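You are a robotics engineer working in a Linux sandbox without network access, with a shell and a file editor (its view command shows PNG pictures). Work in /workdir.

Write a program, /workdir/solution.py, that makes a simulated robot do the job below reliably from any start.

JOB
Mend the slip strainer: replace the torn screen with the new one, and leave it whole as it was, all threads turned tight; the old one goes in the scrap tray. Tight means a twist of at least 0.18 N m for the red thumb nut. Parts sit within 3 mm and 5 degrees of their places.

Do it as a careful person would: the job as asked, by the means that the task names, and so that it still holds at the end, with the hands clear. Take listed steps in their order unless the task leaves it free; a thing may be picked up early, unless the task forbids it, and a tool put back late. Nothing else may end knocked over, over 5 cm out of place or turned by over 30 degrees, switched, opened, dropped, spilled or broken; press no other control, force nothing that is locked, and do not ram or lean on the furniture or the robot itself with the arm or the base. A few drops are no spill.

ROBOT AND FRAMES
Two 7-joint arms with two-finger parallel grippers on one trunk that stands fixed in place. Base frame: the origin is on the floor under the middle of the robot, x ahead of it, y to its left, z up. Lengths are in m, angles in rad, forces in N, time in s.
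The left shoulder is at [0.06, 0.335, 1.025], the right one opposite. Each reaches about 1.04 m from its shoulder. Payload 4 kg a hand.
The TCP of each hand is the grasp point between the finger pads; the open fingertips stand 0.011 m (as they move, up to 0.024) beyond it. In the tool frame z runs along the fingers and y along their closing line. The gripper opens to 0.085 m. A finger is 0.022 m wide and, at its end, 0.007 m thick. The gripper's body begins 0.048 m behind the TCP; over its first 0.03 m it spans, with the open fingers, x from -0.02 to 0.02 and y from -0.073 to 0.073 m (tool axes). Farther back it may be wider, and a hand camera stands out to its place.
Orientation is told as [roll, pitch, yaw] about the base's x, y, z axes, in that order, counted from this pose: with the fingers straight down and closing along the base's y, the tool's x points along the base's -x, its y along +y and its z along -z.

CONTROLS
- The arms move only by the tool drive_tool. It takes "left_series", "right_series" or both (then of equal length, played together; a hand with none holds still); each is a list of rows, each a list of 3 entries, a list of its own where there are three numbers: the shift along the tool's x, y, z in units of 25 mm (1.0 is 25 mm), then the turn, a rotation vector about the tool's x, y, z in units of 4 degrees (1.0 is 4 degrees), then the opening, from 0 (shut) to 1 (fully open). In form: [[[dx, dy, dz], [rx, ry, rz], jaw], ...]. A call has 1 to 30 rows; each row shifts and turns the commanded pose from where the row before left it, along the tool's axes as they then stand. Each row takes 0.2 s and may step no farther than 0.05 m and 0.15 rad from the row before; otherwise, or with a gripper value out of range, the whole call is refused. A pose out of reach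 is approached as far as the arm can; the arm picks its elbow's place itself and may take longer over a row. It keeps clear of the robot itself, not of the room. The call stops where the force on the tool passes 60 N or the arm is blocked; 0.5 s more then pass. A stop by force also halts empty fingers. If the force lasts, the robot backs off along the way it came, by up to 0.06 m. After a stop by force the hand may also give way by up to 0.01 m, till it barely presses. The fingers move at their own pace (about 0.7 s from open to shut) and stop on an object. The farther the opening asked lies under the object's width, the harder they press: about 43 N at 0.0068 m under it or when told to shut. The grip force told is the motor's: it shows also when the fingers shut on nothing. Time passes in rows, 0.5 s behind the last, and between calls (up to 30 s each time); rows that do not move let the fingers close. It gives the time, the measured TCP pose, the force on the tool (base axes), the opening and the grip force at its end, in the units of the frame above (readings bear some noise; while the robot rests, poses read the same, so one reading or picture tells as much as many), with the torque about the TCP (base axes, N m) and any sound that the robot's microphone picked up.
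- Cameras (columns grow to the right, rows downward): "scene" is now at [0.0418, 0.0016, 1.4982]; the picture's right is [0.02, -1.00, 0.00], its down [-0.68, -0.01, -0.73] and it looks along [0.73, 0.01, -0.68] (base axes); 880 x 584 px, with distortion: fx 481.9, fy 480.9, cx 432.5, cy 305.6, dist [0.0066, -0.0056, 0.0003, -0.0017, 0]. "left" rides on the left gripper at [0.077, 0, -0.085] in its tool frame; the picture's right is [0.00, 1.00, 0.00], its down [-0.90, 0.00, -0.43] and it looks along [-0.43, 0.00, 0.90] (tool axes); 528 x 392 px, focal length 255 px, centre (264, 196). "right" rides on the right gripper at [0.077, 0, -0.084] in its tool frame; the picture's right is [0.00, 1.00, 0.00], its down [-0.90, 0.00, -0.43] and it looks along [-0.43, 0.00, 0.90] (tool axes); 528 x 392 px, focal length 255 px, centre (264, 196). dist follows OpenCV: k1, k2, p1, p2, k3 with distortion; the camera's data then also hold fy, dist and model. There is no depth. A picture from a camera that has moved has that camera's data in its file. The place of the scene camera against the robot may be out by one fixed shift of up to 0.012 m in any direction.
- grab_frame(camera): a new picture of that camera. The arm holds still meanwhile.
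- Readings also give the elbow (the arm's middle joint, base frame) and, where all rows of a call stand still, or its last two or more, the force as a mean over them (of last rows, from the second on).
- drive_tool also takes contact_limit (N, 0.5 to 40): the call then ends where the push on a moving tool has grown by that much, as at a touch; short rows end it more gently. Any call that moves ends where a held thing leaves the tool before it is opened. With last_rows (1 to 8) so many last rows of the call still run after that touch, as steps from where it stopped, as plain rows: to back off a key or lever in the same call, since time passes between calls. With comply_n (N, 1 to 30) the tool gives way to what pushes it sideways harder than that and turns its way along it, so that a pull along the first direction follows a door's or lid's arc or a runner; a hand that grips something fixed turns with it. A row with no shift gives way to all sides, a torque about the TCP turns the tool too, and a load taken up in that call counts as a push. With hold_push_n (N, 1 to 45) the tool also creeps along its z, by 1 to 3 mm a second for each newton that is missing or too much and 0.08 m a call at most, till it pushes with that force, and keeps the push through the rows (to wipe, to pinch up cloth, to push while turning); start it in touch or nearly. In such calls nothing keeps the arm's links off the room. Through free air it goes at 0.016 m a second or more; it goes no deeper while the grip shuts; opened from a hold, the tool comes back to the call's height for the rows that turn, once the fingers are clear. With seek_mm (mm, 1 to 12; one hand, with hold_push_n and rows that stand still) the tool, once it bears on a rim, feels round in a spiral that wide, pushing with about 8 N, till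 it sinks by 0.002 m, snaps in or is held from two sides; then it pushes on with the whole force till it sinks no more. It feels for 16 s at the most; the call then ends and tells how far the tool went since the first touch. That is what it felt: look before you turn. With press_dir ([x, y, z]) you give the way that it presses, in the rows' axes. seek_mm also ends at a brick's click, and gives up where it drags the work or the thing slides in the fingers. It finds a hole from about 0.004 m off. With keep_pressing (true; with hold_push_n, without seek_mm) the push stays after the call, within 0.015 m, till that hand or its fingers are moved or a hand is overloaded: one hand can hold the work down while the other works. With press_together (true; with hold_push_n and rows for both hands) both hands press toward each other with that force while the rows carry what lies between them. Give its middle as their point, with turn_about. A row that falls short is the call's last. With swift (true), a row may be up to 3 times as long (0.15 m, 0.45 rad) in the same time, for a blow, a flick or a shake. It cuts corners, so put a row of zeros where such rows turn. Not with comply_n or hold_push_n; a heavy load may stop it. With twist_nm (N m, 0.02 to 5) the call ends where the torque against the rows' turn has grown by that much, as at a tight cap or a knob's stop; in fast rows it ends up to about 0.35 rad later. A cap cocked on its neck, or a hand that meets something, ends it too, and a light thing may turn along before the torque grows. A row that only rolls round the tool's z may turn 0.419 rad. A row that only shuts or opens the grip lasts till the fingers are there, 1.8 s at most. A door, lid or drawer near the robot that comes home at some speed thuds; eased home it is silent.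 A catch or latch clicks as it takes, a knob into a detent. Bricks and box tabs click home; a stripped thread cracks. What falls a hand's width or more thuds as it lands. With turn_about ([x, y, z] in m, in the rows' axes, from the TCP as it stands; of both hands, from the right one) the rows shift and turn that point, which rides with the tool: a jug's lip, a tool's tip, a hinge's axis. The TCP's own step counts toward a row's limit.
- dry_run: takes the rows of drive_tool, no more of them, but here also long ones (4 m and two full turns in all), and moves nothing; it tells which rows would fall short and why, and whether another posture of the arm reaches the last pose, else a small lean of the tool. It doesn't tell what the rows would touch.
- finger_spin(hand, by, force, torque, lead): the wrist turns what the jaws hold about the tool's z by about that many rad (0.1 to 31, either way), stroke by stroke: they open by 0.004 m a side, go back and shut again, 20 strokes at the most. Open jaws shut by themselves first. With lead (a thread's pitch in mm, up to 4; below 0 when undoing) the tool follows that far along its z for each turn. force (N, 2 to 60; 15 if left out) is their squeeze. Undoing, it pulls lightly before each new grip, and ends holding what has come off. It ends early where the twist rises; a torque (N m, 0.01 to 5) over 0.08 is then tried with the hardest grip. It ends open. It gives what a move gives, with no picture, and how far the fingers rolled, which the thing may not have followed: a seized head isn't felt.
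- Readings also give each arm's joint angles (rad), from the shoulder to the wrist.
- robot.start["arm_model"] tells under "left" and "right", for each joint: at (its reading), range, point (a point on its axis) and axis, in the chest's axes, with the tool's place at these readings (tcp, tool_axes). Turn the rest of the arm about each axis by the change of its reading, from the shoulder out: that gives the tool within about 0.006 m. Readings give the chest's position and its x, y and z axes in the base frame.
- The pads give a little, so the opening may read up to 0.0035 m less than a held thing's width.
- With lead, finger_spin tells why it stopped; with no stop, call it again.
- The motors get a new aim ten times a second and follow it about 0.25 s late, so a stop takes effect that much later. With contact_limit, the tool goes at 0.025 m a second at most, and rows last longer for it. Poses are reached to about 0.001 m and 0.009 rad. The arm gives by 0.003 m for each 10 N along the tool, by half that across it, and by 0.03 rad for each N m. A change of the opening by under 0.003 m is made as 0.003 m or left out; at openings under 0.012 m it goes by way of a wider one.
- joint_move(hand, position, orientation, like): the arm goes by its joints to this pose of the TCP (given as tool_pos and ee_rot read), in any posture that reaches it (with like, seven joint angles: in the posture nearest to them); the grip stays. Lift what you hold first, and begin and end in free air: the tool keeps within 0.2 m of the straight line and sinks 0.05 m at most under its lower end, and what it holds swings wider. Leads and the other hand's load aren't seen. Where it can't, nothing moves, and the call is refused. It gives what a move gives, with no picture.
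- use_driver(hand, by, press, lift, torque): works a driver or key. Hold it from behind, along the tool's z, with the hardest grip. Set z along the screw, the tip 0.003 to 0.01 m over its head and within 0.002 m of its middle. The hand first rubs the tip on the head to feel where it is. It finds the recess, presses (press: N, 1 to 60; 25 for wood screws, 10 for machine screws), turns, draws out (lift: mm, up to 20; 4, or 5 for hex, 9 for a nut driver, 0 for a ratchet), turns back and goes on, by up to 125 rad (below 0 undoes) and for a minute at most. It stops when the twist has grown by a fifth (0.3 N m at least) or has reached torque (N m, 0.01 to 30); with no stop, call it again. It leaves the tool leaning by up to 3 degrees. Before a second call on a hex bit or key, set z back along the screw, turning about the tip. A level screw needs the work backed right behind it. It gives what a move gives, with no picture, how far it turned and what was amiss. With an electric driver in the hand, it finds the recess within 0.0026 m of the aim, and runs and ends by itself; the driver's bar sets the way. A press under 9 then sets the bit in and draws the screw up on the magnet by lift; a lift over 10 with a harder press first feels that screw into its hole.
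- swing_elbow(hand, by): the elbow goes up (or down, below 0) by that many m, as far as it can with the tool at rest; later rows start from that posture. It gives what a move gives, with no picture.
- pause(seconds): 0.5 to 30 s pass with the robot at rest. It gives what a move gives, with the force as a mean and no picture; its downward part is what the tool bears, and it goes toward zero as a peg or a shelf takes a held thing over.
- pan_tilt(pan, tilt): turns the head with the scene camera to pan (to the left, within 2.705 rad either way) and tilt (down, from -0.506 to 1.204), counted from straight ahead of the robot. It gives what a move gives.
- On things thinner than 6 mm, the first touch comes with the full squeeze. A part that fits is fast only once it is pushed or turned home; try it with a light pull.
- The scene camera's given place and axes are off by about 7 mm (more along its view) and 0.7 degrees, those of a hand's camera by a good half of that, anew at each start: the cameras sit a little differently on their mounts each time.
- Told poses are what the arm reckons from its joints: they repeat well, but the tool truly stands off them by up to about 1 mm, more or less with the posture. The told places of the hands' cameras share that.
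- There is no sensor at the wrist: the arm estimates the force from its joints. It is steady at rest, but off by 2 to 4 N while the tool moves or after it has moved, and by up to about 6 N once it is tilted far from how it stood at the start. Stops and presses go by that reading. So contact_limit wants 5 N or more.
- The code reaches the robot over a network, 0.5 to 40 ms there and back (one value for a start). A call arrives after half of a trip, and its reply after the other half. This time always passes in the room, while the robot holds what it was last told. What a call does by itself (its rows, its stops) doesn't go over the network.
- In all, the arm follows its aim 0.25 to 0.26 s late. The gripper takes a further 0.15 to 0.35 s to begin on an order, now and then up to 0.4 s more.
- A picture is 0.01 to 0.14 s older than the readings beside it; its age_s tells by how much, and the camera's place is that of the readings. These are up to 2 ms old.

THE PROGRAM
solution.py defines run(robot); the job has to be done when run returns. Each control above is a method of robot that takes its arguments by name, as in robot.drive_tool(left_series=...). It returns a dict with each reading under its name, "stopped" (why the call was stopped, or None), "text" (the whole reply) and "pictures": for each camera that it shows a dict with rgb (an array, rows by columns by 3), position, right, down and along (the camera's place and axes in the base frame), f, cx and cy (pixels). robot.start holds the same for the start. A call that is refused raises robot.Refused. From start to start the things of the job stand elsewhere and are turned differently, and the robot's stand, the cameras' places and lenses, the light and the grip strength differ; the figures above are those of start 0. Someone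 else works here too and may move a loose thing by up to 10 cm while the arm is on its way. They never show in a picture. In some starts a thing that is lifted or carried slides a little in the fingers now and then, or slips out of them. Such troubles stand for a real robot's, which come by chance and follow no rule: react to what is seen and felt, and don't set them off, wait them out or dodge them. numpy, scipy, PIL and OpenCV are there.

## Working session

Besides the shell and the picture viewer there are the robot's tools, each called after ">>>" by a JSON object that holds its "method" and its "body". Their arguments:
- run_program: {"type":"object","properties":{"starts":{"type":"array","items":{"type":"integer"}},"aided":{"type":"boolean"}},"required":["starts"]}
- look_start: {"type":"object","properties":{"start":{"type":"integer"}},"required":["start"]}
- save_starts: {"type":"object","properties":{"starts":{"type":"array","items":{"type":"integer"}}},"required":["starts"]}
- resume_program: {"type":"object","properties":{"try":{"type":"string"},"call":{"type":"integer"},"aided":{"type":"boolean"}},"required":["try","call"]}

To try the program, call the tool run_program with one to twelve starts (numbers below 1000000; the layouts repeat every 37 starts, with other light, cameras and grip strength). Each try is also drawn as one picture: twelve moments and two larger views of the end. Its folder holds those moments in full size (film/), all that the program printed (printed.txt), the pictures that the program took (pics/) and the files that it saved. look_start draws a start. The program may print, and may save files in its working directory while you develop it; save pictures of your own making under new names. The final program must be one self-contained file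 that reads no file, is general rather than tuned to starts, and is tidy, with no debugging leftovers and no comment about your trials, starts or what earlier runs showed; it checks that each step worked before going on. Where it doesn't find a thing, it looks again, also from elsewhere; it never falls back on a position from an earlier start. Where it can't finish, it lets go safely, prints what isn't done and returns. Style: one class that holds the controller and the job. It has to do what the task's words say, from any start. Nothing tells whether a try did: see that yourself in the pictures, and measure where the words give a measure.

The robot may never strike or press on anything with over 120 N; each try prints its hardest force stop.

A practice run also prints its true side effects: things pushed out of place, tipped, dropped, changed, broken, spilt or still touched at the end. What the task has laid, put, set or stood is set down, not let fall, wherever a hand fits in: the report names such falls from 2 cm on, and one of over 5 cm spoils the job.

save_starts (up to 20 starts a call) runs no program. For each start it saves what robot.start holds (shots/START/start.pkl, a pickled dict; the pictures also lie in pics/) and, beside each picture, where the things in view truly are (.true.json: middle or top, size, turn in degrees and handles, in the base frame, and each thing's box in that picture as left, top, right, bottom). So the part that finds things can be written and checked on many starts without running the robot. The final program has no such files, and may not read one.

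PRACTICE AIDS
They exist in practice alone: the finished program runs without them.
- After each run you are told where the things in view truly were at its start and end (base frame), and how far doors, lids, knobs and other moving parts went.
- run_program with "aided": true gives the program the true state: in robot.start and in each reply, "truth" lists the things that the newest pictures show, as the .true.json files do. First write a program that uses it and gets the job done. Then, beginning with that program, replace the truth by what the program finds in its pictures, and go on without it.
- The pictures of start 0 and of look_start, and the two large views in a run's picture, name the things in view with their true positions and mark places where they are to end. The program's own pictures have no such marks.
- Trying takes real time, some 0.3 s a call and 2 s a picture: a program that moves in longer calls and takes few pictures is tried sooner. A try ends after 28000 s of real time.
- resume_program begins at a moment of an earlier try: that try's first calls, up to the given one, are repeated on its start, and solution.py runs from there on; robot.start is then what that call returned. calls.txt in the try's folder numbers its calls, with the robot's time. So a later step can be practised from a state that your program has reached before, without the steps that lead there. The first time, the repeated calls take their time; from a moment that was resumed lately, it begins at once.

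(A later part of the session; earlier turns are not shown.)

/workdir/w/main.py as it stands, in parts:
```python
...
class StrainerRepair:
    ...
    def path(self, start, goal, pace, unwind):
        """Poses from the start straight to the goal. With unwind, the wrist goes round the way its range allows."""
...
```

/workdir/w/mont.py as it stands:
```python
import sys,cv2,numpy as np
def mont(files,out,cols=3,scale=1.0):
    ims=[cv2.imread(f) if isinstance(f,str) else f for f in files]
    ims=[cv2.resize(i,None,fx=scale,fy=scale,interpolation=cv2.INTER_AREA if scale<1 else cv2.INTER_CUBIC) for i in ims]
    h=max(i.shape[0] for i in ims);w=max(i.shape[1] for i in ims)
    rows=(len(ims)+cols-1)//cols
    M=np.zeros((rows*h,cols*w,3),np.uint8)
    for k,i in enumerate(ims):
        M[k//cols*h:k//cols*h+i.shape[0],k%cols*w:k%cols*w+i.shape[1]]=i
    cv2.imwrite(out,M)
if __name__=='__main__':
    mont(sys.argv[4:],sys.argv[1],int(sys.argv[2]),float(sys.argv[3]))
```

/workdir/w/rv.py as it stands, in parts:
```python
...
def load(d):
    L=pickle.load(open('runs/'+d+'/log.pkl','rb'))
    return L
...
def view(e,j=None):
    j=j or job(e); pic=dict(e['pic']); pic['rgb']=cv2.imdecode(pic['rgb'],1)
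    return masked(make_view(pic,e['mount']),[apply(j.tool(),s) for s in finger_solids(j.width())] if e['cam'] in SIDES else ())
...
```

>>> {"method": "run_program", "body": {"starts": [2006,1050,1051,1052,1053,1054,1055,1056,1057,1058,1059,1060], "aided": true}}

```text
start 2006: the program ran to its end; ended at 1506 s after 466 calls; force stops 0; side effects: none; picture: runs/024_start2006/film.png
truly, at the start (base frame, m): strainer stand middle [0.663, 0.027, 0.811], turned -106.0 degrees; new screen middle [0.795, 0.235, 0.76], turned -170.0 degrees; brush bridge middle [0.663, 0.027, 0.853], turned -106.0 degrees; red thumb nut middle [0.686, 0.109, 0.876], turned -106.0 degrees; red thumb nut middle [0.639, -0.054, 0.876], turned -106.0 degrees; torn screen middle [0.663, 0.027, 0.827], turned -106.0 degrees; mend scrap top [0.65, -0.228, 0.744], turned -90.0 degrees; square rod middle [0.605, 0.324, 0.781], turned -90.0 degrees; square rod middle [0.605, 0.36, 0.781], turned -90.0 degrees; square rod middle [0.605, 0.396, 0.781], turned -90.0 degrees; rod block middle [0.605, 0.36, 0.752], turned -90.0 degrees
truly, at the end (base frame, m): strainer stand middle [0.662, 0.027, 0.811], turned -106.0 degrees; new screen middle [0.662, 0.027, 0.827], turned -173.0 degrees; brush bridge middle [0.663, 0.028, 0.853], turned -106.0 degrees; red thumb nut middle [0.686, 0.109, 0.876], turned 162.0 degrees; red thumb nut middle [0.639, -0.055, 0.876], turned -68.0 degrees; torn screen middle [0.65, -0.227, 0.764], turned -136.0 degrees; mend scrap top [0.65, -0.228, 0.744], turned -90.0 degrees; square rod middle [0.605, 0.396, 0.781], turned -90.0 degrees; square rod middle [0.605, 0.36, 0.781], turned -90.0 degrees; rod block middle [0.605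, 0.36, 0.752], turned -90.0 degrees
Trying again: the left hand does not reach its goal.
The strainer is mended and the torn screen lies in the scrap tray.
calls 466 time 1506 cpu 68

start 1050: the program ran to its end; ended at 1082 s after 365 calls; force stops 0; side effects: mend nut on the floor; picture: runs/024_start1050/film.png
truly, at the start (base frame, m): strainer stand middle [0.682, -0.047, 0.811], turned -94.0 degrees; new screen middle [0.749, 0.168, 0.76], turned 7.0 degrees; brush bridge middle [0.682, -0.047, 0.853], turned -94.0 degrees; red thumb nut middle [0.687, 0.038, 0.876], turned -94.0 degrees; red thumb nut middle [0.676, -0.132, 0.876], turned -94.0 degrees; torn screen middle [0.682, -0.047, 0.827], turned -94.0 degrees; mend scrap top [0.7, -0.278, 0.744], turned -90.0 degrees; square rod middle [0.655, 0.274, 0.781], turned -90.0 degrees; square rod middle [0.655, 0.31, 0.781], turned -90.0 degrees; square rod middle [0.655, 0.346, 0.781], turned -90.0 degrees; rod block middle [0.655, 0.31, 0.752], turned -90.0 degrees; scrap tray middle [0.7, -0.278, 0.754], turned -90.0 degrees; upturned bud vase middle [0.795, 0.31, 0.799], turned -90.0 degrees; bisque collar middle [0.795, 0.31, 0.755], turned -90.0 degrees
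truly, at the end (base frame, m): strainer stand middle [0.682, -0.047, 0.811], turned -94.0 degrees; new screen middle [0.682, -0.046, 0.827], turned -57.0 degrees; brush bridge middle [0.681, -0.048, 0.853], turned -94.0 degrees; red thumb nut middle [0.57, -0.081, 0.748], turned -15.0 degrees; torn screen middle [0.7, -0.277, 0.764], turned -106.0 degrees; mend scrap top [0.7, -0.278, 0.744], turned -90.0 degrees
Trying again: the second thumb nut slipped out of the fingers.
Stopped: the second thumb nut is nowhere to be seen. Not done: first thumb nut tight; second thumb nut tight.
calls 365 time 1082 cpu 92

start 1051: the program ran to its end; ended at 1451 s after 438 calls; force stops 0; side effects: none; picture: runs/024_start1051/film.png
truly, at the start (base frame, m): strainer stand middle [0.62, 0.105, 0.811], turned -92.0 degrees; new screen middle [0.788, 0.207, 0.76], turned -144.0 degrees; brush bridge middle [0.62, 0.105, 0.853], turned -92.0 degrees; red thumb nut middle [0.622, 0.19, 0.876], turned -92.0 degrees; red thumb nut middle [0.617, 0.02, 0.876], turned -92.0 degrees; torn screen middle [0.62, 0.105, 0.827], turned -92.0 degrees; mend scrap top [0.7, -0.178, 0.744], turned -90.0 degrees; scrap tray middle [0.7, -0.178, 0.754], turned -90.0 degrees
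truly, at the end (base frame, m): strainer stand middle [0.619, 0.105, 0.811], turned -92.0 degrees; new screen middle [0.62, 0.105, 0.827], turned -145.0 degrees; brush bridge middle [0.619, 0.105, 0.853], turned -92.0 degrees; red thumb nut middle [0.622, 0.19, 0.876], turned -68.0 degrees; red thumb nut middle [0.617, 0.02, 0.876], turned 7.0 degrees; torn screen middle [0.7, -0.176, 0.764], turned -134.0 degrees; mend scrap top [0.7, -0.178, 0.744], turned -90.0 degrees; square rod middle [0.655, 0.446, 0.781], turned -90.0 degrees; square rod middle [0.655, 0.41, 0.781], turned -90.0 degrees
The strainer is mended and the torn screen lies in the scrap tray.
calls 438 time 1451 cpu 67

start 1052: the program ran to its end; ended at 1384 s after 420 calls; force stops 0; side effects: none; picture: runs/024_start1052/film.png
truly, at the start (base frame, m): strainer stand middle [0.596, 0.223, 0.811], turned -85.0 degrees; new screen middle [0.767, 0.252, 0.76], turned 81.0 degrees; brush bridge middle [0.596, 0.223, 0.853], turned -85.0 degrees; red thumb nut middle [0.588, 0.307, 0.876], turned -85.0 degrees; red thumb nut middle [0.603, 0.138, 0.876], turned -85.0 degrees; torn screen middle [0.596, 0.223, 0.827], turned -85.0 degrees; mend scrap top [0.654, -0.051, 0.744], turned -145.0 degrees; square rod middle [0.605, 0.424, 0.781], turned -90.0 degrees; square rod middle [0.605, 0.46, 0.781], turned -90.0 degrees; square rod middle [0.605, 0.496, 0.781], turned -90.0 degrees; rod block middle [0.605, 0.46, 0.752], turned -90.0 degrees; upturned bud vase middle [0.745, 0.46, 0.799], turned -90.0 degrees; bisque collar middle [0.745, 0.46, 0.755], turned -90.0 degrees
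truly, at the end (base frame, m): strainer stand middle [0.595, 0.223, 0.811], turned -85.0 degrees; new screen middle [0.595, 0.224, 0.827], turned 86.0 degrees; brush bridge middle [0.596, 0.224, 0.853], turned -85.0 degrees; red thumb nut middle [0.587, 0.307, 0.876], turned 22.0 degrees; red thumb nut middle [0.603, 0.138, 0.876], turned 16.0 degrees; torn screen middle [0.657, -0.051, 0.764], turned -131.0 degrees; mend scrap top [0.654, -0.051, 0.744], turned -145.0 degrees; square rod middle [0.605, 0.496, 0.781], turned -90.0 degrees; square rod middle [0.605, 0.46, 0.781], turned -90.0 degrees; square rod middle [0.605, 0.424, 0.781], turned -90.0 degrees; rod block middle [0.605, 0.46, 0.752], turned -90.0 degrees
The strainer is mended and the torn screen lies in the scrap tray.
calls 420 time 1384 cpu 64

start 1053: the program ran to its end; ended at 1487 s after 428 calls; force stops 0; side effects: none; picture: runs/024_start1053/film.png
truly, at the start (base frame, m): strainer stand middle [0.666, 0.057, 0.811], turned -86.0 degrees; new screen middle [0.832, 0.039, 0.76], turned 113.0 degrees; brush bridge middle [0.666, 0.057, 0.853], turned -86.0 degrees; red thumb nut middle [0.66, 0.142, 0.876], turned -86.0 degrees; red thumb nut middle [0.672, -0.027, 0.876], turned -86.0 degrees; torn screen middle [0.666, 0.057, 0.827], turned -86.0 degrees; mend scrap top [0.688, -0.206, 0.744], turned 110.0 degrees; square rod middle [0.655, 0.274, 0.781], turned -90.0 degrees; square rod middle [0.655, 0.31, 0.781], turned -90.0 degrees; square rod middle [0.655, 0.346, 0.781], turned -90.0 degrees; rod block middle [0.655, 0.31, 0.752], turned -90.0 degrees; scrap tray middle [0.688, -0.206, 0.754], turned 110.0 degrees
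truly, at the end (base frame, m): strainer stand middle [0.666, 0.058, 0.811], turned -86.0 degrees; new screen middle [0.666, 0.057, 0.827], turned 111.0 degrees; brush bridge middle [0.666, 0.059, 0.853], turned -86.0 degrees; red thumb nut middle [0.66, 0.142, 0.876], turned 24.0 degrees; red thumb nut middle [0.672, -0.027, 0.876], turned -80.0 degrees; torn screen middle [0.688, -0.205, 0.764], turned -129.0 degrees; mend scrap top [0.688, -0.206, 0.744], turned 110.0 degrees
The strainer is mended and the torn screen lies in the scrap tray.
calls 428 time 1487 cpu 67

start 1054: the program ran to its end; ended at 1251 s after 926 calls; force stops 0; side effects: none; picture: runs/024_start1054/film.png
truly, at the start (base frame, m): strainer stand middle [0.644, 0.16, 0.811], turned -97.0 degrees; new screen middle [0.813, 0.135, 0.76], turned 173.0 degrees; brush bridge middle [0.644, 0.16, 0.853], turned -97.0 degrees; red thumb nut middle [0.654, 0.244, 0.876], turned -97.0 degrees; red thumb nut middle [0.634, 0.076, 0.876], turned -97.0 degrees; torn screen middle [0.644, 0.16, 0.827], turned -97.0 degrees; mend scrap top [0.7, -0.128, 0.744], turned -90.0 degrees; square rod middle [0.655, 0.424, 0.781], turned -90.0 degrees; square rod middle [0.655, 0.46, 0.781], turned -90.0 degrees; scrap tray middle [0.7, -0.128, 0.754], turned -90.0 degrees; square rod middle [0.655, 0.496, 0.781], turned -90.0 degrees; rod block middle [0.655, 0.46, 0.752], turned -90.0 degrees
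truly, at the end (base frame, m): strainer stand middle [0.647, 0.157, 0.811], turned -96.0 degrees; new screen middle [0.813, 0.135, 0.76], turned 173.0 degrees; brush bridge middle [0.647, 0.157, 0.853], turned -96.0 degrees; red thumb nut middle [0.655, 0.242, 0.876], turned -95.0 degrees; red thumb nut middle [0.643, 0.013, 0.748], turned 47.0 degrees; torn screen middle [0.647, 0.157, 0.827], turned -96.0 degrees; mend scrap top [0.7, -0.128, 0.744], turned -90.0 degrees; square rod middle [0.655, 0.496, 0.781], turned -90.0 degrees; square rod middle [0.655, 0.46, 0.781], turned -90.0 degrees; square rod middle [0.655, 0.424, 0.781], turned -90.0 degrees; rod block middle [0.655, 0.46, 0.752], turned -90.0 degrees
Trying again: the left hand does not reach its goal.
Trying again: the left hand does not reach its goal.
Trying again: the left hand does not reach its goal.
Trying again: the left hand does not reach its goal.
Trying again: the left hand does not reach its goal.
Trying again: the left hand does not reach its goal.
Trying again: the left hand does not reach its goal.
Trying again: the left hand does not reach its goal.
Trying again: the left hand does not reach its goal.
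Trying again: the left hand does not reach its goal.
Trying again: the left hand does not reach its goal.
Trying again: the left hand does not reach its goal.
Trying again: the left hand does not reach its goal.
Trying again: the left hand does not reach its goal.
Trying again: the left hand does not reach its goal.
Trying again: the left hand does not reach its goal.
Trying again: the left hand does not reach its goal.
Trying again: the left hand does not reach its goal.
Trying again: the left hand does not reach its goal.
Trying again: the left hand does not reach its goal.
Trying again: the left hand does not reach its goal.
Trying again: the left hand does not reach its goal.
Trying again: the left hand does not reach its goal.
Trying again: the left hand does not reach its goal.
Trying again: the left hand does not reach its goal.
Trying again: the left hand does not reach its goal.
Trying again: the left hand does not reach its goal.
Trying again: the left hand does not reach its goal.
Trying again: the left hand does not reach its goal.
Trying again: the left hand does not reach its goal.
Trying again: the left hand does not reach its goal.
Trying again: the left hand does not reach its goal.
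Trying again: the left hand does not reach its goal.
Trying again: the left hand does not reach its goal.
Trying again: the left hand does not reach its goal.
Trying again: the left hand does not reach its goal.
Stopped: too many steps have failed. Not done: torn screen into the scrap tray; new screen into the strainer; brush bridge back on; first thumb nut tight; second thumb nut tight.
While withdrawing: the left hand does not reach its goal.
calls 926 time 1251 cpu 89

start 1055: the program ran to its end; ended at 83 s after 30 calls; force stops 0; side effects: none; picture: runs/024_start1055/film.png
truly, at the start (base frame, m): strainer stand middle [0.652, 0.094, 0.811], turned -94.0 degrees; new screen middle [0.817, 0.024, 0.76], turned -26.0 degrees; brush bridge middle [0.652, 0.094, 0.853], turned -94.0 degrees; red thumb nut middle [0.658, 0.179, 0.876], turned -94.0 degrees; red thumb nut middle [0.647, 0.01, 0.876], turned -94.0 degrees; torn screen middle [0.652, 0.094, 0.827], turned -94.0 degrees; mend scrap top [0.718, -0.168, 0.744], turned 84.0 degrees; square rod middle [0.655, 0.274, 0.781], turned -90.0 degrees; square rod middle [0.655, 0.31, 0.781], turned -90.0 degrees; square rod middle [0.655, 0.346, 0.781], turned -90.0 degrees; rod block middle [0.655, 0.31, 0.752], turned -90.0 degrees; upturned bud vase middle [0.795, 0.31, 0.799], turned -90.0 degrees
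truly, at the end (base frame, m): strainer stand middle [0.652, 0.094, 0.811], turned -94.0 degrees; new screen middle [0.817, 0.024, 0.76], turned -26.0 degrees; brush bridge middle [0.652, 0.094, 0.853], turned -94.0 degrees; red thumb nut middle [0.658, 0.179, 0.876], turned -94.0 degrees; red thumb nut middle [0.647, 0.01, 0.876], turned -94.0 degrees; torn screen middle [0.652, 0.094, 0.827], turned -94.0 degrees; mend scrap top [0.718, -0.168, 0.744], turned 84.0 degrees
Stopped: the right hand does not see the strainer. Not done: torn screen into the scrap tray; new screen into the strainer; brush bridge back on; first thumb nut tight; second thumb nut tight.
calls 30 time 83 cpu 18

start 1056: the program ran to its end; ended at 1450 s after 442 calls; force stops 0; side effects: none; picture: runs/024_start1056/film.png
truly, at the start (base frame, m): strainer stand middle [0.67, 0.199, 0.811], turned -90.0 degrees; new screen middle [0.831, 0.092, 0.76], turned -92.0 degrees; brush bridge middle [0.67, 0.199, 0.853], turned -90.0 degrees; red thumb nut middle [0.67, 0.284, 0.876], turned -90.0 degrees; red thumb nut middle [0.671, 0.114, 0.876], turned -90.0 degrees; torn screen middle [0.67, 0.199, 0.827], turned -90.0 degrees; mend scrap top [0.642, -0.106, 0.744], turned -89.0 degrees; square rod middle [0.655, 0.446, 0.781], turned -90.0 degrees; square rod middle [0.655, 0.41, 0.781], turned -90.0 degrees; square rod middle [0.655, 0.374, 0.781], turned -90.0 degrees; rod block middle [0.655, 0.41, 0.752], turned -90.0 degrees; upturned bud vase middle [0.795, 0.41, 0.799], turned -90.0 degrees; bisque collar middle [0.795, 0.41, 0.755], turned -90.0 degrees; chuck plate middle [0.77, 0.605, 0.753], turned -90.0 degrees
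truly, at the end (base frame, m): strainer stand middle [0.67, 0.2, 0.811], turned -89.0 degrees; new screen middle [0.67, 0.199, 0.827], turned -100.0 degrees; brush bridge middle [0.67, 0.199, 0.853], turned -89.0 degrees; red thumb nut middle [0.669, 0.285, 0.876], turned -36.0 degrees; red thumb nut middle [0.67, 0.115, 0.876], turned -3.0 degrees; torn screen middle [0.642, -0.106, 0.764], turned -165.0 degrees; mend scrap top [0.642, -0.106, 0.744], turned -89.0 degrees; square rod middle [0.655, 0.446, 0.781], turned -90.0 degrees; square rod middle [0.655, 0.41, 0.781], turned -90.0 degrees
The strainer is mended and the torn screen lies in the scrap tray.
calls 442 time 1450 cpu 67

start 1057: the program ran to its end; ended at 1470 s after 433 calls; force stops 0; side effects: none; picture: runs/024_start1057/film.png
truly, at the start (base frame, m): strainer stand middle [0.693, -0.015, 0.811], turned -95.0 degrees; new screen middle [0.717, 0.236, 0.76], turned 168.0 degrees; brush bridge middle [0.693, -0.015, 0.853], turned -95.0 degrees; red thumb nut middle [0.701, 0.07, 0.876], turned -95.0 degrees; red thumb nut middle [0.685, -0.1, 0.876], turned -95.0 degrees; torn screen middle [0.693, -0.015, 0.827], turned -95.0 degrees; mend scrap top [0.65, -0.228, 0.744], turned -90.0 degrees; scrap tray middle [0.65, -0.228, 0.754], turned -90.0 degrees; square rod middle [0.605, 0.324, 0.781], turned -90.0 degrees; square rod middle [0.605, 0.36, 0.781], turned -90.0 degrees
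truly, at the end (base frame, m): strainer stand middle [0.693, -0.015, 0.811], turned -95.0 degrees; new screen middle [0.693, -0.014, 0.827], turned 102.0 degrees; brush bridge middle [0.693, -0.014, 0.853], turned -95.0 degrees; red thumb nut middle [0.7, 0.07, 0.876], turned -90.0 degrees; red thumb nut middle [0.685, -0.099, 0.876], turned -83.0 degrees; torn screen middle [0.649, -0.229, 0.764], turned -89.0 degrees; mend scrap top [0.65, -0.228, 0.744], turned -90.0 degrees; square rod middle [0.605, 0.396, 0.781], turned -90.0 degrees; square rod middle [0.605, 0.36, 0.781], turned -90.0 degrees; rod block middle [0.605, 0.36, 0.752], turned -90.0 degrees
The strainer is mended and the torn screen lies in the scrap tray.
calls 433 time 1470 cpu 65

start 1058: the program ran to its end; ended at 1465 s after 447 calls; force stops 0; side effects: none; picture: runs/024_start1058/film.png
truly, at the start (base frame, m): strainer stand middle [0.591, 0.127, 0.811], turned -80.0 degrees; new screen middle [0.818, 0.257, 0.76], turned 94.0 degrees; brush bridge middle [0.591, 0.127, 0.853], turned -80.0 degrees; red thumb nut middle [0.576, 0.21, 0.876], turned -80.0 degrees; red thumb nut middle [0.605, 0.043, 0.876], turned -80.0 degrees; torn screen middle [0.591, 0.127, 0.827], turned -80.0 degrees; mend scrap top [0.673, -0.125, 0.744], turned -89.0 degrees; square rod middle [0.605, 0.374, 0.781], turned -90.0 degrees; square rod middle [0.605, 0.41, 0.781], turned -90.0 degrees; square rod middle [0.605, 0.446, 0.781], turned -90.0 degrees; rod block middle [0.605, 0.41, 0.752], turned -90.0 degrees
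truly, at the end (base frame, m): strainer stand middle [0.591, 0.127, 0.811], turned -80.0 degrees; new screen middle [0.591, 0.127, 0.827], turned 84.0 degrees; brush bridge middle [0.592, 0.127, 0.853], turned -80.0 degrees; red thumb nut middle [0.576, 0.21, 0.876], turned 56.0 degrees; red thumb nut middle [0.606, 0.043, 0.876], turned -54.0 degrees; torn screen middle [0.682, -0.126, 0.764], turned -104.0 degrees; mend scrap top [0.673, -0.125, 0.744], turned -89.0 degrees; square rod middle [0.605, 0.446, 0.781], turned -90.0 degrees; square rod middle [0.605, 0.41, 0.781], turned -90.0 degrees; square rod middle [0.605, 0.374, 0.781], turned -90.0 degrees; rod block middle [0.605, 0.41, 0.752], turned -90.0 degrees
The strainer is mended and the torn screen lies in the scrap tray.
calls 447 time 1465 cpu 67

start 1059: the program ran to its end; ended at 1488 s after 435 calls; force stops 0; side effects: none; picture: runs/024_start1059/film.png
truly, at the start (base frame, m): strainer stand middle [0.602, -0.04, 0.811], turned -87.0 degrees; new screen middle [0.794, 0.075, 0.76], turned 178.0 degrees; brush bridge middle [0.602, -0.04, 0.853], turned -87.0 degrees; red thumb nut middle [0.596, 0.045, 0.876], turned -87.0 degrees; red thumb nut middle [0.607, -0.125, 0.876], turned -87.0 degrees; torn screen middle [0.602, -0.04, 0.827], turned -87.0 degrees; mend scrap top [0.65, -0.278, 0.744], turned -90.0 degrees; square rod middle [0.605, 0.274, 0.781], turned -90.0 degrees; scrap tray middle [0.65, -0.278, 0.754], turned -90.0 degrees; square rod middle [0.605, 0.31, 0.781], turned -90.0 degrees; square rod middle [0.605, 0.346, 0.781], turned -90.0 degrees; rod block middle [0.605, 0.31, 0.752], turned -90.0 degrees; upturned bud vase middle [0.745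, 0.31, 0.799], turned -90.0 degrees
truly, at the end (base frame, m): strainer stand middle [0.601, -0.04, 0.811], turned -86.0 degrees; new screen middle [0.601, -0.04, 0.827], turned 175.0 degrees; brush bridge middle [0.601, -0.041, 0.853], turned -87.0 degrees; red thumb nut middle [0.596, 0.045, 0.876], turned -60.0 degrees; red thumb nut middle [0.607, -0.125, 0.876], turned -127.0 degrees; torn screen middle [0.65, -0.277, 0.764], turned -91.0 degrees; mend scrap top [0.65, -0.278, 0.744], turned -90.0 degrees; square rod middle [0.605, 0.346, 0.781], turned -90.0 degrees
The strainer is mended and the torn screen lies in the scrap tray.
calls 435 time 1488 cpu 67

start 1060: the program ran to its end; ended at 1505 s after 441 calls; force stops 0; side effects: none; picture: runs/024_start1060/film.png
truly, at the start (base frame, m): strainer stand middle [0.635, 0.076, 0.811], turned -86.0 degrees; new screen middle [0.809, 0.143, 0.76], turned 135.0 degrees; brush bridge middle [0.635, 0.076, 0.853], turned -86.0 degrees; red thumb nut middle [0.629, 0.161, 0.876], turned -86.0 degrees; red thumb nut middle [0.64, -0.009, 0.876], turned -86.0 degrees; torn screen middle [0.635, 0.076, 0.827], turned -86.0 degrees; mend scrap top [0.7, -0.178, 0.744], turned -90.0 degrees; square rod middle [0.655, 0.374, 0.781], turned -90.0 degrees; square rod middle [0.655, 0.41, 0.781], turned -90.0 degrees; square rod middle [0.655, 0.446, 0.781], turned -90.0 degrees; rod block middle [0.655, 0.41, 0.752], turned -90.0 degrees; scrap tray middle [0.7, -0.178, 0.754], turned -90.0 degrees; upturned bud vase middle [0.795, 0.41, 0.799], turned -90.0 degrees
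truly, at the end (base frame, m): strainer stand middle [0.634, 0.076, 0.811], turned -86.0 degrees; new screen middle [0.635, 0.076, 0.827], turned 121.0 degrees; brush bridge middle [0.635, 0.075, 0.853], turned -87.0 degrees; red thumb nut middle [0.629, 0.161, 0.876], turned -136.0 degrees; red thumb nut middle [0.64, -0.009, 0.876], turned 117.0 degrees; torn screen middle [0.708, -0.18, 0.764], turned -119.0 degrees; mend scrap top [0.7, -0.178, 0.744], turned -90.0 degrees; square rod middle [0.655, 0.446, 0.781], turned -90.0 degrees; square rod middle [0.655, 0.41, 0.781], turned -90.0 degrees
The strainer is mended and the torn screen lies in the scrap tray.
calls 441 time 1505 cpu 68
```

```bash
cd /workdir; cut -c1-200 runs/024_start1055/log.txt; echo; grep -n "!!" runs/024_start2006/log.txt | head; n=$(grep -n "!!" runs/024_start2006/log.txt | head -1 | cut -d: -f1); sed -n "$((n-14)),$((n+12))p" runs/024_start2006/log.txt | cut -c1-220
```

```text
> survey
  > park
    #1 drive_ l16  t 4 [0.3597 0.6001 1.0869] [-0.   0.   1.5] F [ 1. -0.  1.] w 0.0852 j7 2.10  
    #2 drive_ l6  t 6 [0.3601 0.5997 1.0403] [-0.   0.   1.5] F [-0.  0.  2.] w 0.0852 j7 2.07  
  > park
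    #3 drive_ r20  t 10 [ 0.36   -0.6002  1.1257] [ 0.  -0.  -1.5] F [-0. -1.  0.] w 0.0852 j7 2.34  
    #4 drive_ r8  t 12 [ 0.3601 -0.5999  1.0397] [ 0.   0.  -1.5] F [0. 0. 1.] w 0.0852 j7 2.34  
  #5 pan_ti r {'pan': 0.08, 'tilt': 0.82} t 13 [ 0.3602 -0.5999  1.0399] [ 0.   0.  -1.5] F [0. 0. 1.] w 0.0852 j7 2.34  
  #6 look scene (pic 0)
  . fit strainer n4 seen 0.70 agr 0.97 
  > calibrate left strainer
    > park
      #7 drive_ r3  t 19 [ 0.3602 -0.5999  1.0398] [ 0.   0.  -1.5] F [0. 0. 1.] w 0.0852 j7 2.34  
    #8 drive_ l26  t 25 [0.6506 0.1027 0.9563] [-0.01 -0.   -2.32] F [-0.  0.  0.] w 0.0852 j7 -1.29  
    #9 drive_ l3  t 26 [0.6497 0.1016 0.9606] [ 0.    0.   -2.32] F [-0.  0. -0.] w 0.0852 j7 -1.29  
    #10 look left (pic 1)
    #11 drive_ l17  t 30 [0.6488 0.1012 0.9906] [-0.01  0.35  2.16] F [1. 0. 0.] w 0.0852 j7 0.39  
    #12 look left (pic 2)
    #13 drive_ l10  t 32 [0.6491 0.1014 0.9496] [0.   0.   1.26] F [-1. -0.  1.] w 0.0852 j7 1.22  
    #14 look left (pic 3)
    #15 drive_ l12  t 36 [0.6492 0.1011 0.9605] [ 0.   -0.26  0.06] F [2. 0. 1.] w 0.0852 j7 2.13  
    #16 look left (pic 4)
    . fit strainer n4 seen 0.48 agr 0.95 
    . fit strainer n4 seen 0.56 agr 0.97 
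    . fit strainer n4 seen 0.59 agr 0.99 
    . fit strainer n4 seen 0.66 agr 0.97 
  = calibrate [0.6540 0.0946 0.7400 y87 l0.0] ERR [2.0, 0.6, -0.0] yaw 0.7 tilt 0 mount [ 0.0007 -0.0001  0.0013] (7.3s)
  > calibrate right strainer
    > park
      #17 drive_ l8  t 45 [0.6485 0.1017 1.039 ] [ 0.   -0.26  0.06] F [0. 0. 0.] w 0.0852 j7 2.24  
      #18 drive_ l26  t 50 [0.3603 0.6003 1.0393] [0.  0.  1.5] F [ 1. -0. -1.] w 0.0852 j7 2.03  
    #19 drive_ r30  t 57 [0.6043 0.0576 0.9575] [0.   0.   2.57] F [ 0. -2.  0.] w 0.0852 j7 -1.20  
    #20 drive_ r1  t 58 [0.6045 0.0574 0.9579] [0.   0.   2.57] F [ 0. -2.  0.] w 0.0852 j7 -1.19  
    #21 look right (pic 5)
    #22 drive_ r17  t 62 [0.6543 0.0953 0.9893] [-0.01  0.34 -1.92] F [ 1. -1.  1.] w 0.0852 j7 0.60  
    #23 look right (pic 6)
    #24 drive_ r10  t 64 [0.6069 0.0605 0.9501] [ 0.01 -0.   -1.02] F [-1. -1.  2.] w 0.0852 j7 1.40  
    #25 look right (pic 7)
    #26 drive_ r12  t 68 [0.6533 0.0949 0.96  ] [-0.   -0.25  0.19] F [-0. -1.  0.] w 0.0852 j7 2.50  
    #27 look right (pic 8)
    . fit strainer n4 seen 0.20 agr 0.56 NONE
    . fit strainer n4 seen 0.25 agr 0.66 NONE
    . fit strainer n4 seen 0.20 agr 0.50 NONE
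    . fit strainer n4 seen 0.18 agr 0.49 NONE
    !! calibrate RuntimeError the right hand does not see the strainer
  !! survey RuntimeError the right hand does not see the strainer
> withdraw
  > park
    #28 drive_ r8  t 76 [0.6488 0.0907 1.0393] [ 0.   -0.25  0.19] F [-2. -1.  1.] w 0.0852 j7 2.61  
    #29 drive_ r30  t 82 [ 0.3594 -0.6001  1.0366] [ 0.    0.01 -1.5 ] F [ 1. -0.  0.] w 0.0852 j7 2.38  
    #30 drive_ r2  t 83 [ 0.3595 -0.5997  1.0373] [ 0.   0.  -1.5] F [0. 0. 0.] w 0.0852 j7 2.38  

221:      !! set_down InterruptedError the left hand does not reach its goal
222:    !! place InterruptedError the left hand does not reach its goal
223:  !! advance InterruptedError the left hand does not reach its goal
      . fit second thumb nut n5 seen 0.69 agr 0.99 
      = watch_load [0.6998 0.1699 0.7679 y-75 l0.3] ERR [-0.2, -0.1, -0.1] yaw -0.3 tilt 1 hold [0.0006 0.0001 0.0173] (0.2s)
      #114 drive_ l3  t 582 [0.6996 0.1698 0.7849] [-0.01  0.01 -1.64] F [ 1. -1.  1.] w 0.0300 j7 -1.63  
      #115 drive_ l2 {'contact_limit': 8} t 584 [0.7003 0.1693 0.7843] [-0.01 -0.   -1.64] F [-0. -1.  1.] w 0.0300 j7 -1.62 stopped in row 2 (left hand): the force on the tool changed by as much as was asked; the comman
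      #116 look left (pic 28)
      . fit second thumb nut n1 seen 0.68 agr 0.99 
      . fit second thumb nut n5 seen 0.68 agr 0.99 
      = watch_load [0.7003 0.1700 0.7673 y-75 l0.6] ERR [0.3, -0.0, 0.3] yaw 0.0 tilt 0 hold [0.0007 0.0001 0.017 ] (0.2s)
      #117 drive_ l3  t 585 [0.6996 0.1698 0.7852] [-0.01  0.01 -1.64] F [ 2. -0.  4.] w 0.0300 j7 -1.62  
      #118 drive_ l2 {'contact_limit': 8} t 586 [0.6998 0.1696 0.7849] [-0.    0.   -1.65] F [2. 0. 3.] w 0.0300 j7 -1.62 stopped in row 2 (left hand): the force on the tool changed by as much as was asked; the commanded
      #119 drive_ l3  t 587 [0.701  0.1686 0.7845] [ 0.   -0.   -1.64] F [-2.  2. 11.] w 0.0300 j7 -1.61  
      #120 drive_ l3  t 588 [0.7012 0.1685 0.7844] [ 0.   -0.   -1.65] F [-4. -0. 19.] w 0.0300 j7 -1.61  
      #121 drive_ l3  t 589 [0.7014 0.1677 0.784 ] [ 0.01 -0.01 -1.65] F [-5. -1. 27.] w 0.0300 j7 -1.61  
      #122 drive_ l3  t 590 [0.7011 0.1679 0.7839] [ 0.   -0.01 -1.65] F [-9.  1. 38.] w 0.0300 j7 -1.61  
      !! set_down InterruptedError the left hand does not reach its goal
    !! place InterruptedError the left hand does not reach its goal
  !! advance InterruptedError the left hand does not reach its goal
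> advance second thumb nut table
  > place second thumb nut table
    #123 drive_ l6  t 592 [0.6995 0.1706 0.7855] [-0.01  0.02 -1.64] F [-2. -1. 17.] w 0.0300 j7 -1.64  
    #124 drive_ l5  t 594 [0.6983 0.1679 0.7891] [-0.02  0.02 -1.65] F [ 1. -2.  2.] w 0.0300 j7 -1.63  
    #125 drive_ l5  t 595 [0.7006 0.168  0.8025] [ 0.01 -0.01 -1.65] F [ 0. -2. -0.] w 0.0300 j7 -1.61  
    #126 look left (pic 29)
    . fit second thumb nut n1 seen 0.68 agr 0.99 
    . fit second thumb nut n5 seen 0.68 agr 0.99 
    = watch_load [0.7009 0.1688 0.7851 y-75 l1.3] ERR [-0.1, -0.2, 0.1] yaw 0.1 tilt 1 hold [0.0009 0.     0.0174] (0.2s)
    = plan brush bridge table left lean 0.00 [0.6100 0.2200 0.7960 y-135 l0.0] (0.3s)
```

```bash
cd /workdir; n=$(grep -n "!!" runs/024_start1054/log.txt | head -1 | cut -d: -f1); sed -n "$((n-45)),$((n+30))p" runs/024_start1054/log.txt | cut -c1-220
```

```text
  #59 drive_ l5  t 311 [0.6338 0.0754 0.9058] [ 0.01  0.   -0.55] F [-1.  0.  0.] w 0.0281 j7 -2.78  
  > place first thumb nut table
    #60 drive_ l6  t 313 [0.6338 0.0753 0.924 ] [ 0.01  0.   -0.55] F [ 0.  0. -1.] w 0.0281 j7 -2.79  
    #61 look left (pic 13)
    . fit first thumb nut n1 seen 0.62 agr 0.99 
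    . fit first thumb nut n5 seen 0.63 agr 0.99 
    = watch_load [0.6344 0.0747 0.9052 y-28 l0.6] ERR [0.4, -0.3, -1.8] yaw -0.5 tilt 0 hold [-0.0008 -0.0003  0.0188] (0.2s)
    = plan brush bridge table left lean 0.00 [0.7200 0.3400 0.7960 y180 l0.0] (0.3s)
    = choose_goal table [0.6400 0.0100 0.7480 y75 l0.0] (0.5s)
    > set_down first thumb nut table
      #62 drive_ l30  t 320 [0.6384 0.0209 0.9234] [0. 0. 2.] F [1. 1. 0.] w 0.0281 j7 0.58  
      #63 drive_ l8  t 322 [0.64   0.0101 0.9241] [0.   0.01 1.26] F [-0.  1.  0.] w 0.0281 j7 1.28  
      #64 look left (pic 14)
      . fit first thumb nut n1 seen 0.59 agr 0.99 
      . fit first thumb nut n5 seen 0.59 agr 0.99 
      = watch_load [0.6400 0.0098 0.9056 y75 l0.8] ERR [0.0, -1.2, -1.4] yaw 0.1 tilt 0 hold [ 0.0001 -0.0001  0.0185] (0.2s)
      #65 drive_ l10  t 325 [0.639  0.0095 0.8168] [0.   0.01 1.25] F [-0.  1.  1.] w 0.0281 j7 1.25  
      #66 look left (pic 15)
      . fit first thumb nut n1 seen 0.58 agr 0.99 
      . fit first thumb nut n5 seen 0.57 agr 0.99 
      = watch_load [0.6388 0.0087 0.7997 y74 l0.5] ERR [-0.2, -1.3, 0.7] yaw -1.0 tilt 0 hold [ 0.0007 -0.0001  0.0171] (0.2s)
      #67 drive_ l3  t 326 [0.64   0.0107 0.8171] [-0.    0.01  1.27] F [0. 0. 1.] w 0.0281 j7 1.24  
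      #68 drive_ l8 {'contact_limit': 8} t 329 [0.6405 0.0105 0.7855] [-0.01  0.01  1.27] F [-0. -0.  1.] w 0.0281 j7 1.23 stopped in row 8 (left hand): the force on the tool changed by as much as was asked; the commande
      #69 look left (pic 16)
      . fit first thumb nut n1 seen 0.50 agr 0.99 
      . fit first thumb nut n5 seen 0.50 agr 0.99 
      = watch_load [0.6407 0.0098 0.7680 y76 l0.7] ERR [-0.3, -1.2, 0.0] yaw 0.3 tilt 1 hold [ 0.0004 -0.0002  0.0175] (0.2s)
      #70 drive_ l3  t 330 [0.64   0.0109 0.7858] [0.   0.02 1.25] F [-1.  0.  3.] w 0.0281 j7 1.26  
      #71 drive_ l2 {'contact_limit': 8} t 331 [0.6405 0.0108 0.786 ] [-0.01  0.02  1.25] F [ 0. -1.  3.] w 0.0281 j7 1.25 stopped in row 2 (left hand): the force on the tool changed by as much as was asked; the commande
      #72 look left (pic 17)
      . fit first thumb nut n1 seen 0.52 agr 0.99 
      . fit first thumb nut n5 seen 0.51 agr 0.99 
      = watch_load [0.6406 0.0100 0.7682 y75 l0.4] ERR [-0.4, -1.0, 0.2] yaw 1.4 tilt 1 hold [ 0.0004 -0.0002  0.0178] (0.2s)
      #73 drive_ l3  t 332 [0.6397 0.0112 0.7858] [-0.    0.02  1.24] F [0. 0. 1.] w 0.0281 j7 1.27  
      #74 drive_ l2 {'contact_limit': 8} t 334 [0.6403 0.0111 0.7857] [-0.    0.01  1.24] F [ 0. -0.  0.] w 0.0281 j7 1.26 stopped in row 2 (left hand): the force on the tool changed by as much as was asked; the commande
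      #75 look left (pic 18)
      . fit first thumb nut n1 seen 0.52 agr 0.99 
      . fit first thumb nut n5 seen 0.52 agr 0.99 
      = watch_load [0.6403 0.0108 0.7678 y74 l0.5] ERR [0.3, -0.2, -0.2] yaw 0.1 tilt 1 hold [0.     0.     0.0179] (0.2s)
      #76 drive_ l3  t 335 [0.6391 0.0101 0.7858] [0.   0.02 1.26] F [-0.  0.  1.] w 0.0281 j7 1.25  
      #77 drive_ l2 {'contact_limit': 8} t 336 [0.6394 0.0103 0.7859] [-0.    0.02  1.25] F [ 0. -0.  2.] w 0.0281 j7 1.25 stopped in row 2 (left hand): the force on the tool changed by as much as was asked; the commande
      #78 drive_ l3  t 337 [0.6411 0.011  0.7853] [-0.01  0.01  1.26] F [-4.  2. 12.] w 0.0281 j7 1.24  
      #79 drive_ l3  t 338 [0.6411 0.0108 0.7853] [-0.01  0.01  1.26] F [-9.  5. 22.] w 0.0281 j7 1.24  
      #80 drive_ l3  t 340 [0.6416 0.011  0.7851] [-0.01  0.01  1.26] F [-10.   8.  31.] w 0.0281 j7 1.24  
      #81 drive_ l3  t 341 [0.6413 0.0107 0.7852] [-0.01  0.01  1.26] F [-12.  11.  39.] w 0.0281 j7 1.24  
      !! set_down InterruptedError the left hand does not reach its goal
    !! place InterruptedError the left hand does not reach its goal
  !! advance InterruptedError the left hand does not reach its goal
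> advance first thumb nut table
  > place first thumb nut table
    #82 drive_ l6  t 342 [0.6387 0.0097 0.7864] [0.01 0.04 1.25] F [-7.  4. 19.] w 0.0281 j7 1.27  
    #83 drive_ l5  t 344 [0.6394 0.0103 0.7899] [0.01 0.05 1.25] F [-0.  1. -0.] w 0.0281 j7 1.28  
    #84 drive_ l5  t 346 [0.6414 0.0101 0.803 ] [-0.01  0.01  1.26] F [ 0. -0.  0.] w 0.0281 j7 1.24  
    #85 look left (pic 19)
    . fit first thumb nut n1 seen 0.59 agr 0.99 
    . fit first thumb nut n5 seen 0.59 agr 0.99 
    = watch_load [0.6415 0.0096 0.7849 y75 l0.8] ERR [-0.5, -0.4, -0.1] yaw -0.3 tilt 1 hold [ 0.0002 -0.0001  0.0181] (0.2s)
    = plan brush bridge table left lean 0.00 [0.7200 0.3400 0.7960 y180 l0.0] (0.4s)
    = choose_goal table [0.6400 0.0100 0.7480 y75 l0.0] (0.5s)
    > set_down first thumb nut table
      #86 drive_ l6  t 348 [0.6407 0.0105 0.8624] [-0.01  0.01  1.26] F [ 1. -0. -0.] w 0.0281 j7 1.26  
      #87 drive_ l3  t 349 [0.6399 0.0091 0.8622] [-0.   -0.    1.27] F [ 1.  0. -0.] w 0.0281 j7 1.24  
      #88 look left (pic 20)
      . fit first thumb nut n1 seen 0.59 agr 0.99 
      . fit first thumb nut n5 seen 0.59 agr 0.99 
      = watch_load [0.6398 0.0088 0.8445 y75 l0.5] ERR [-0.2, -1.2, -0.5] yaw 0.3 tilt 0 hold [0.0004 0.0001 0.0177] (0.2s)
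      #89 drive_ l6  t 351 [0.6402 0.011  0.8171] [-0.    0.    1.27] F [0. 0. 1.] w 0.0281 j7 1.24  
      #90 look left (pic 21)
      . fit first thumb nut n1 seen 0.58 agr 0.99 
      . fit first thumb nut n5 seen 0.58 agr 0.99 
      = watch_load [0.6399 0.0104 0.7995 y76 l0.7] ERR [-0.1, -0.6, -0.5] yaw 0.6 tilt 0 hold [0.0006 0.0001 0.0176] (0.2s)
      #91 drive_ l3  t 353 [0.6403 0.011  0.8173] [-0.    0.01  1.25] F [1. 0. 0.] w 0.0281 j7 1.25  
      #92 drive_ l8 {'contact_limit': 8} t 355 [0.6406 0.0104 0.7856] [-0.01  0.01  1.26] F [-0.  0.  2.] w 0.0281 j7 1.24 stopped in row 8 (left hand): the force on the tool changed by as much as was asked; the commande
      #93 look left (pic 22)
      . fit first thumb nut n1 seen 0.53 agr 0.99 
      . fit first thumb nut n5 seen 0.52 agr 0.99 
```

```bash
cd /workdir; cat w/rv.py; n=$(grep -n "!!" runs/024_start1050/log.txt | head -1 | cut -d: -f1); sed -n "$((n-22)),$((n+14))p" runs/024_start1050/log.txt | cut -c1-200; python3 - <<'EOF'
import sys; sys.path.insert(0,'w')
from rv import *
L=load('024_start1055')
ims=[]
for k in (2,5,6,7):
    v=view(L[k]); ims.append(v.image.astype(np.uint8))
    m=v.maps; ims.append((np.dstack([m['red']+m['yellow'],m['teal']+m['yellow']+0.4*m['table'],m['teal']+m['grey']]).clip(0,1)*255).astype(np.uint8))
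mont(ims,'w/a.png',2)
EOF
```

```text
import sys,pickle,cv2,numpy as np
sys.path.insert(0,'w')
import main as M
from main import *
from mont import mont
np.set_printoptions(suppress=True,precision=4,linewidth=200)
def load(d):
    L=pickle.load(open('runs/'+d+'/log.pkl','rb'))
    return L
def job(e):
    j=StrainerRepair(Record(start=e['state'])); j.hand=e['hand']; j.hold=e['hold']
    for p in j.parts:
        p.pose=e['poses'][p.name]
        if p.name==e['load']: j.load=p
    return j
def view(e,j=None):
    j=j or job(e); pic=dict(e['pic']); pic['rgb']=cv2.imdecode(pic['rgb'],1)
    return masked(make_view(pic,e['mount']),[apply(j.tool(),s) for s in finger_solids(j.width())] if e['cam'] in SIDES else ())
def tpose(e,part):
    name={'first thumb nut':'red thumb','second thumb nut':'red thumb','scrap tray':'mend scrap'}.get(part.name,part.name)
    off={'brush bridge':-0.015,'strainer stand':0.071,'scrap tray':0.004}.get(part.name,0)
    ts=[t for t in e['truth'] or [] if t['name'].startswith(name)]
    if not ts: return None
    t=min(ts,key=lambda t:np.linalg.norm(np.array(t.get('centre',t.get('top')))-part.pose[:3,3]))
    return frame(np.array(t.get('centre',t.get('top')))-off*UP,np.radians(t['yaw']))
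def draw(v,items,s=2,base=None):
    im=cv2.resize(np.ascontiguousarray((v.image if base is None else base)[...,::-1]).astype(np.uint8),None,fx=s,fy=s,interpolation=cv2.INTER_CUBIC)
    for part,pose in items:
        if pose is None: continue
        for line in part.features:
            pts,nr=outline(v,pose,line)
            if not len(pts): continue
            px=project(v,apply(pose,pts)); off,w=find_edges(v,px,nr,line.colour,2); hit=w*(abs(off)<1.3); cl=sample(v.clear,px)
            for p,h,c in zip(px,hit,cl):
                cv2.circle(im,(int((p[0]+.5)*s),int((p[1]+.5)*s)),1,(0,255,255) if h>.5 else (255,0,255) if c>.5 else (255,0,0),-1)
    return im
      . fit second thumb nut n1 seen 0.95 agr 0.99 
      . fit second thumb nut n4 seen 0.96 agr 0.99 
      = track second thumb nut True [0.5900 0.2297 0.7480 y-115 l0.0] ERR [-0.0, 0.7, 0.0] yaw 4.7 tilt 0 (0.3s)
      #269 drive_ r3  t 849 [0.5874 0.2243 0.7977] [ 0.    0.3  -2.01] F [ 0. -1. -3.] w 0.0445 j7 0.32  
      #270 drive_ r6 {'contact_limit': 8} t 851 [0.5872 0.2239 0.7675] [ 0.    0.3  -2.01] F [ 2. -0. -2.] w 0.0445 j7 0.32  
      #271 drive_ r3  t 852 [0.5872 0.2241 0.7678] [-0.    0.3  -2.01] F [ 1.  0. -2.] w 0.0445 j7 0.32  
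      #272 look right (pic 71)
      . fit second thumb nut n1 seen 0.98 agr 0.99 
      . fit second thumb nut n4 seen 0.98 agr 0.99 
      = track second thumb nut True [0.5901 0.2295 0.7480 y-119 l0.0] ERR [0.1, 0.5, 0.0] yaw 0.9 tilt 0 (0.4s)
    = close_in True (1.1s)
    #273 drive_ r5  t 855 [0.5871 0.2241 0.7678] [-0.    0.3  -2.01] F [ 1. -0. -2.] w 0.0283 j7 0.32  
  > place second thumb nut seat
    #274 drive_ r6  t 856 [0.5876 0.224  0.7861] [-0.    0.3  -2.01] F [ 3.  1. -3.] w 0.0283 j7 0.32  
    #275 look right (pic 72)
    . fit second thumb nut n1 seen 0.61 agr 0.99 
    . fit second thumb nut n5 seen 0.61 agr 0.99 
    = watch_load [0.5906 0.2294 0.7653 y-119 l0.2] ERR [-0.4, 0.4, -0.7] yaw -0.3 tilt 0 hold [-0.0002  0.0005  0.0217] (0.2s)
    = choose_goal seat [0.6866 0.0375 0.8830 y-124 l0.0] (0.0s)
    > set_down second thumb nut seat
      #276 drive_ r8  t 859 [0.5876 0.2238 0.8667] [-0.    0.3  -2.01] F [ 1.  2. -2.] w 0.0283 j7 0.32  
      #277 drive_ r8  t 861 [0.6462 0.1052 0.8658] [ 0.    0.29 -2.06] F [ 2.  0. -1.] w 0.0000 j7 0.44 stopped in row 8 (right hand): the held thing left the tool; the commanded pose is now the measu
      !! set_down InterruptedError the second thumb nut slipped out of the fingers
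    !! place InterruptedError the second thumb nut slipped out of the fingers
  !! advance InterruptedError the second thumb nut slipped out of the fingers
> find second thumb nut
  > examine second thumb nut
    > park
      #278 drive_ r14  t 864 [0.6462 0.1056 1.0404] [ 0.    0.29 -2.06] F [ 1. -1. -2.] w 0.0000 j7 0.44  heard: thud
      #279 drive_ r30  t 871 [ 0.3679 -0.5773  1.0404] [ 0.    0.01 -1.52] F [ 2. -1. -2.] w 0.0000 j7 2.28  
      #280 drive_ r3  t 872 [ 0.3587 -0.6     1.0398] [-0.   0.  -1.5] F [ 2.  1. -0.] w 0.0000 j7 2.35  
    #281 drive_ l24  t 877 [0.6795 0.1606 1.0408] [ 0.   -0.1  -2.11] F [-1.  0. -2.] w 0.0851 j7 -1.25  
    #282 drive_ l5  t 878 [0.6785 0.1607 1.0098] [ 0.   -0.1  -2.11] F [ 1. -1.  1.] w 0.0851 j7 -1.21  
    #283 look left (pic 73)
    #284 drive_ l25  t 884 [0.639  0.0522 1.0096] [ 0.   -0.1   1.38] F [3. 0. 2.] w 0.0851 j7 1.29  
    #285 look left (pic 74)
    #286 drive_ l14  t 888 [0.6052 0.1279 1.0101] [-0.    0.35  2.78] F [ 0. -1.  1.] w 0.0851 j7 0.14  
```

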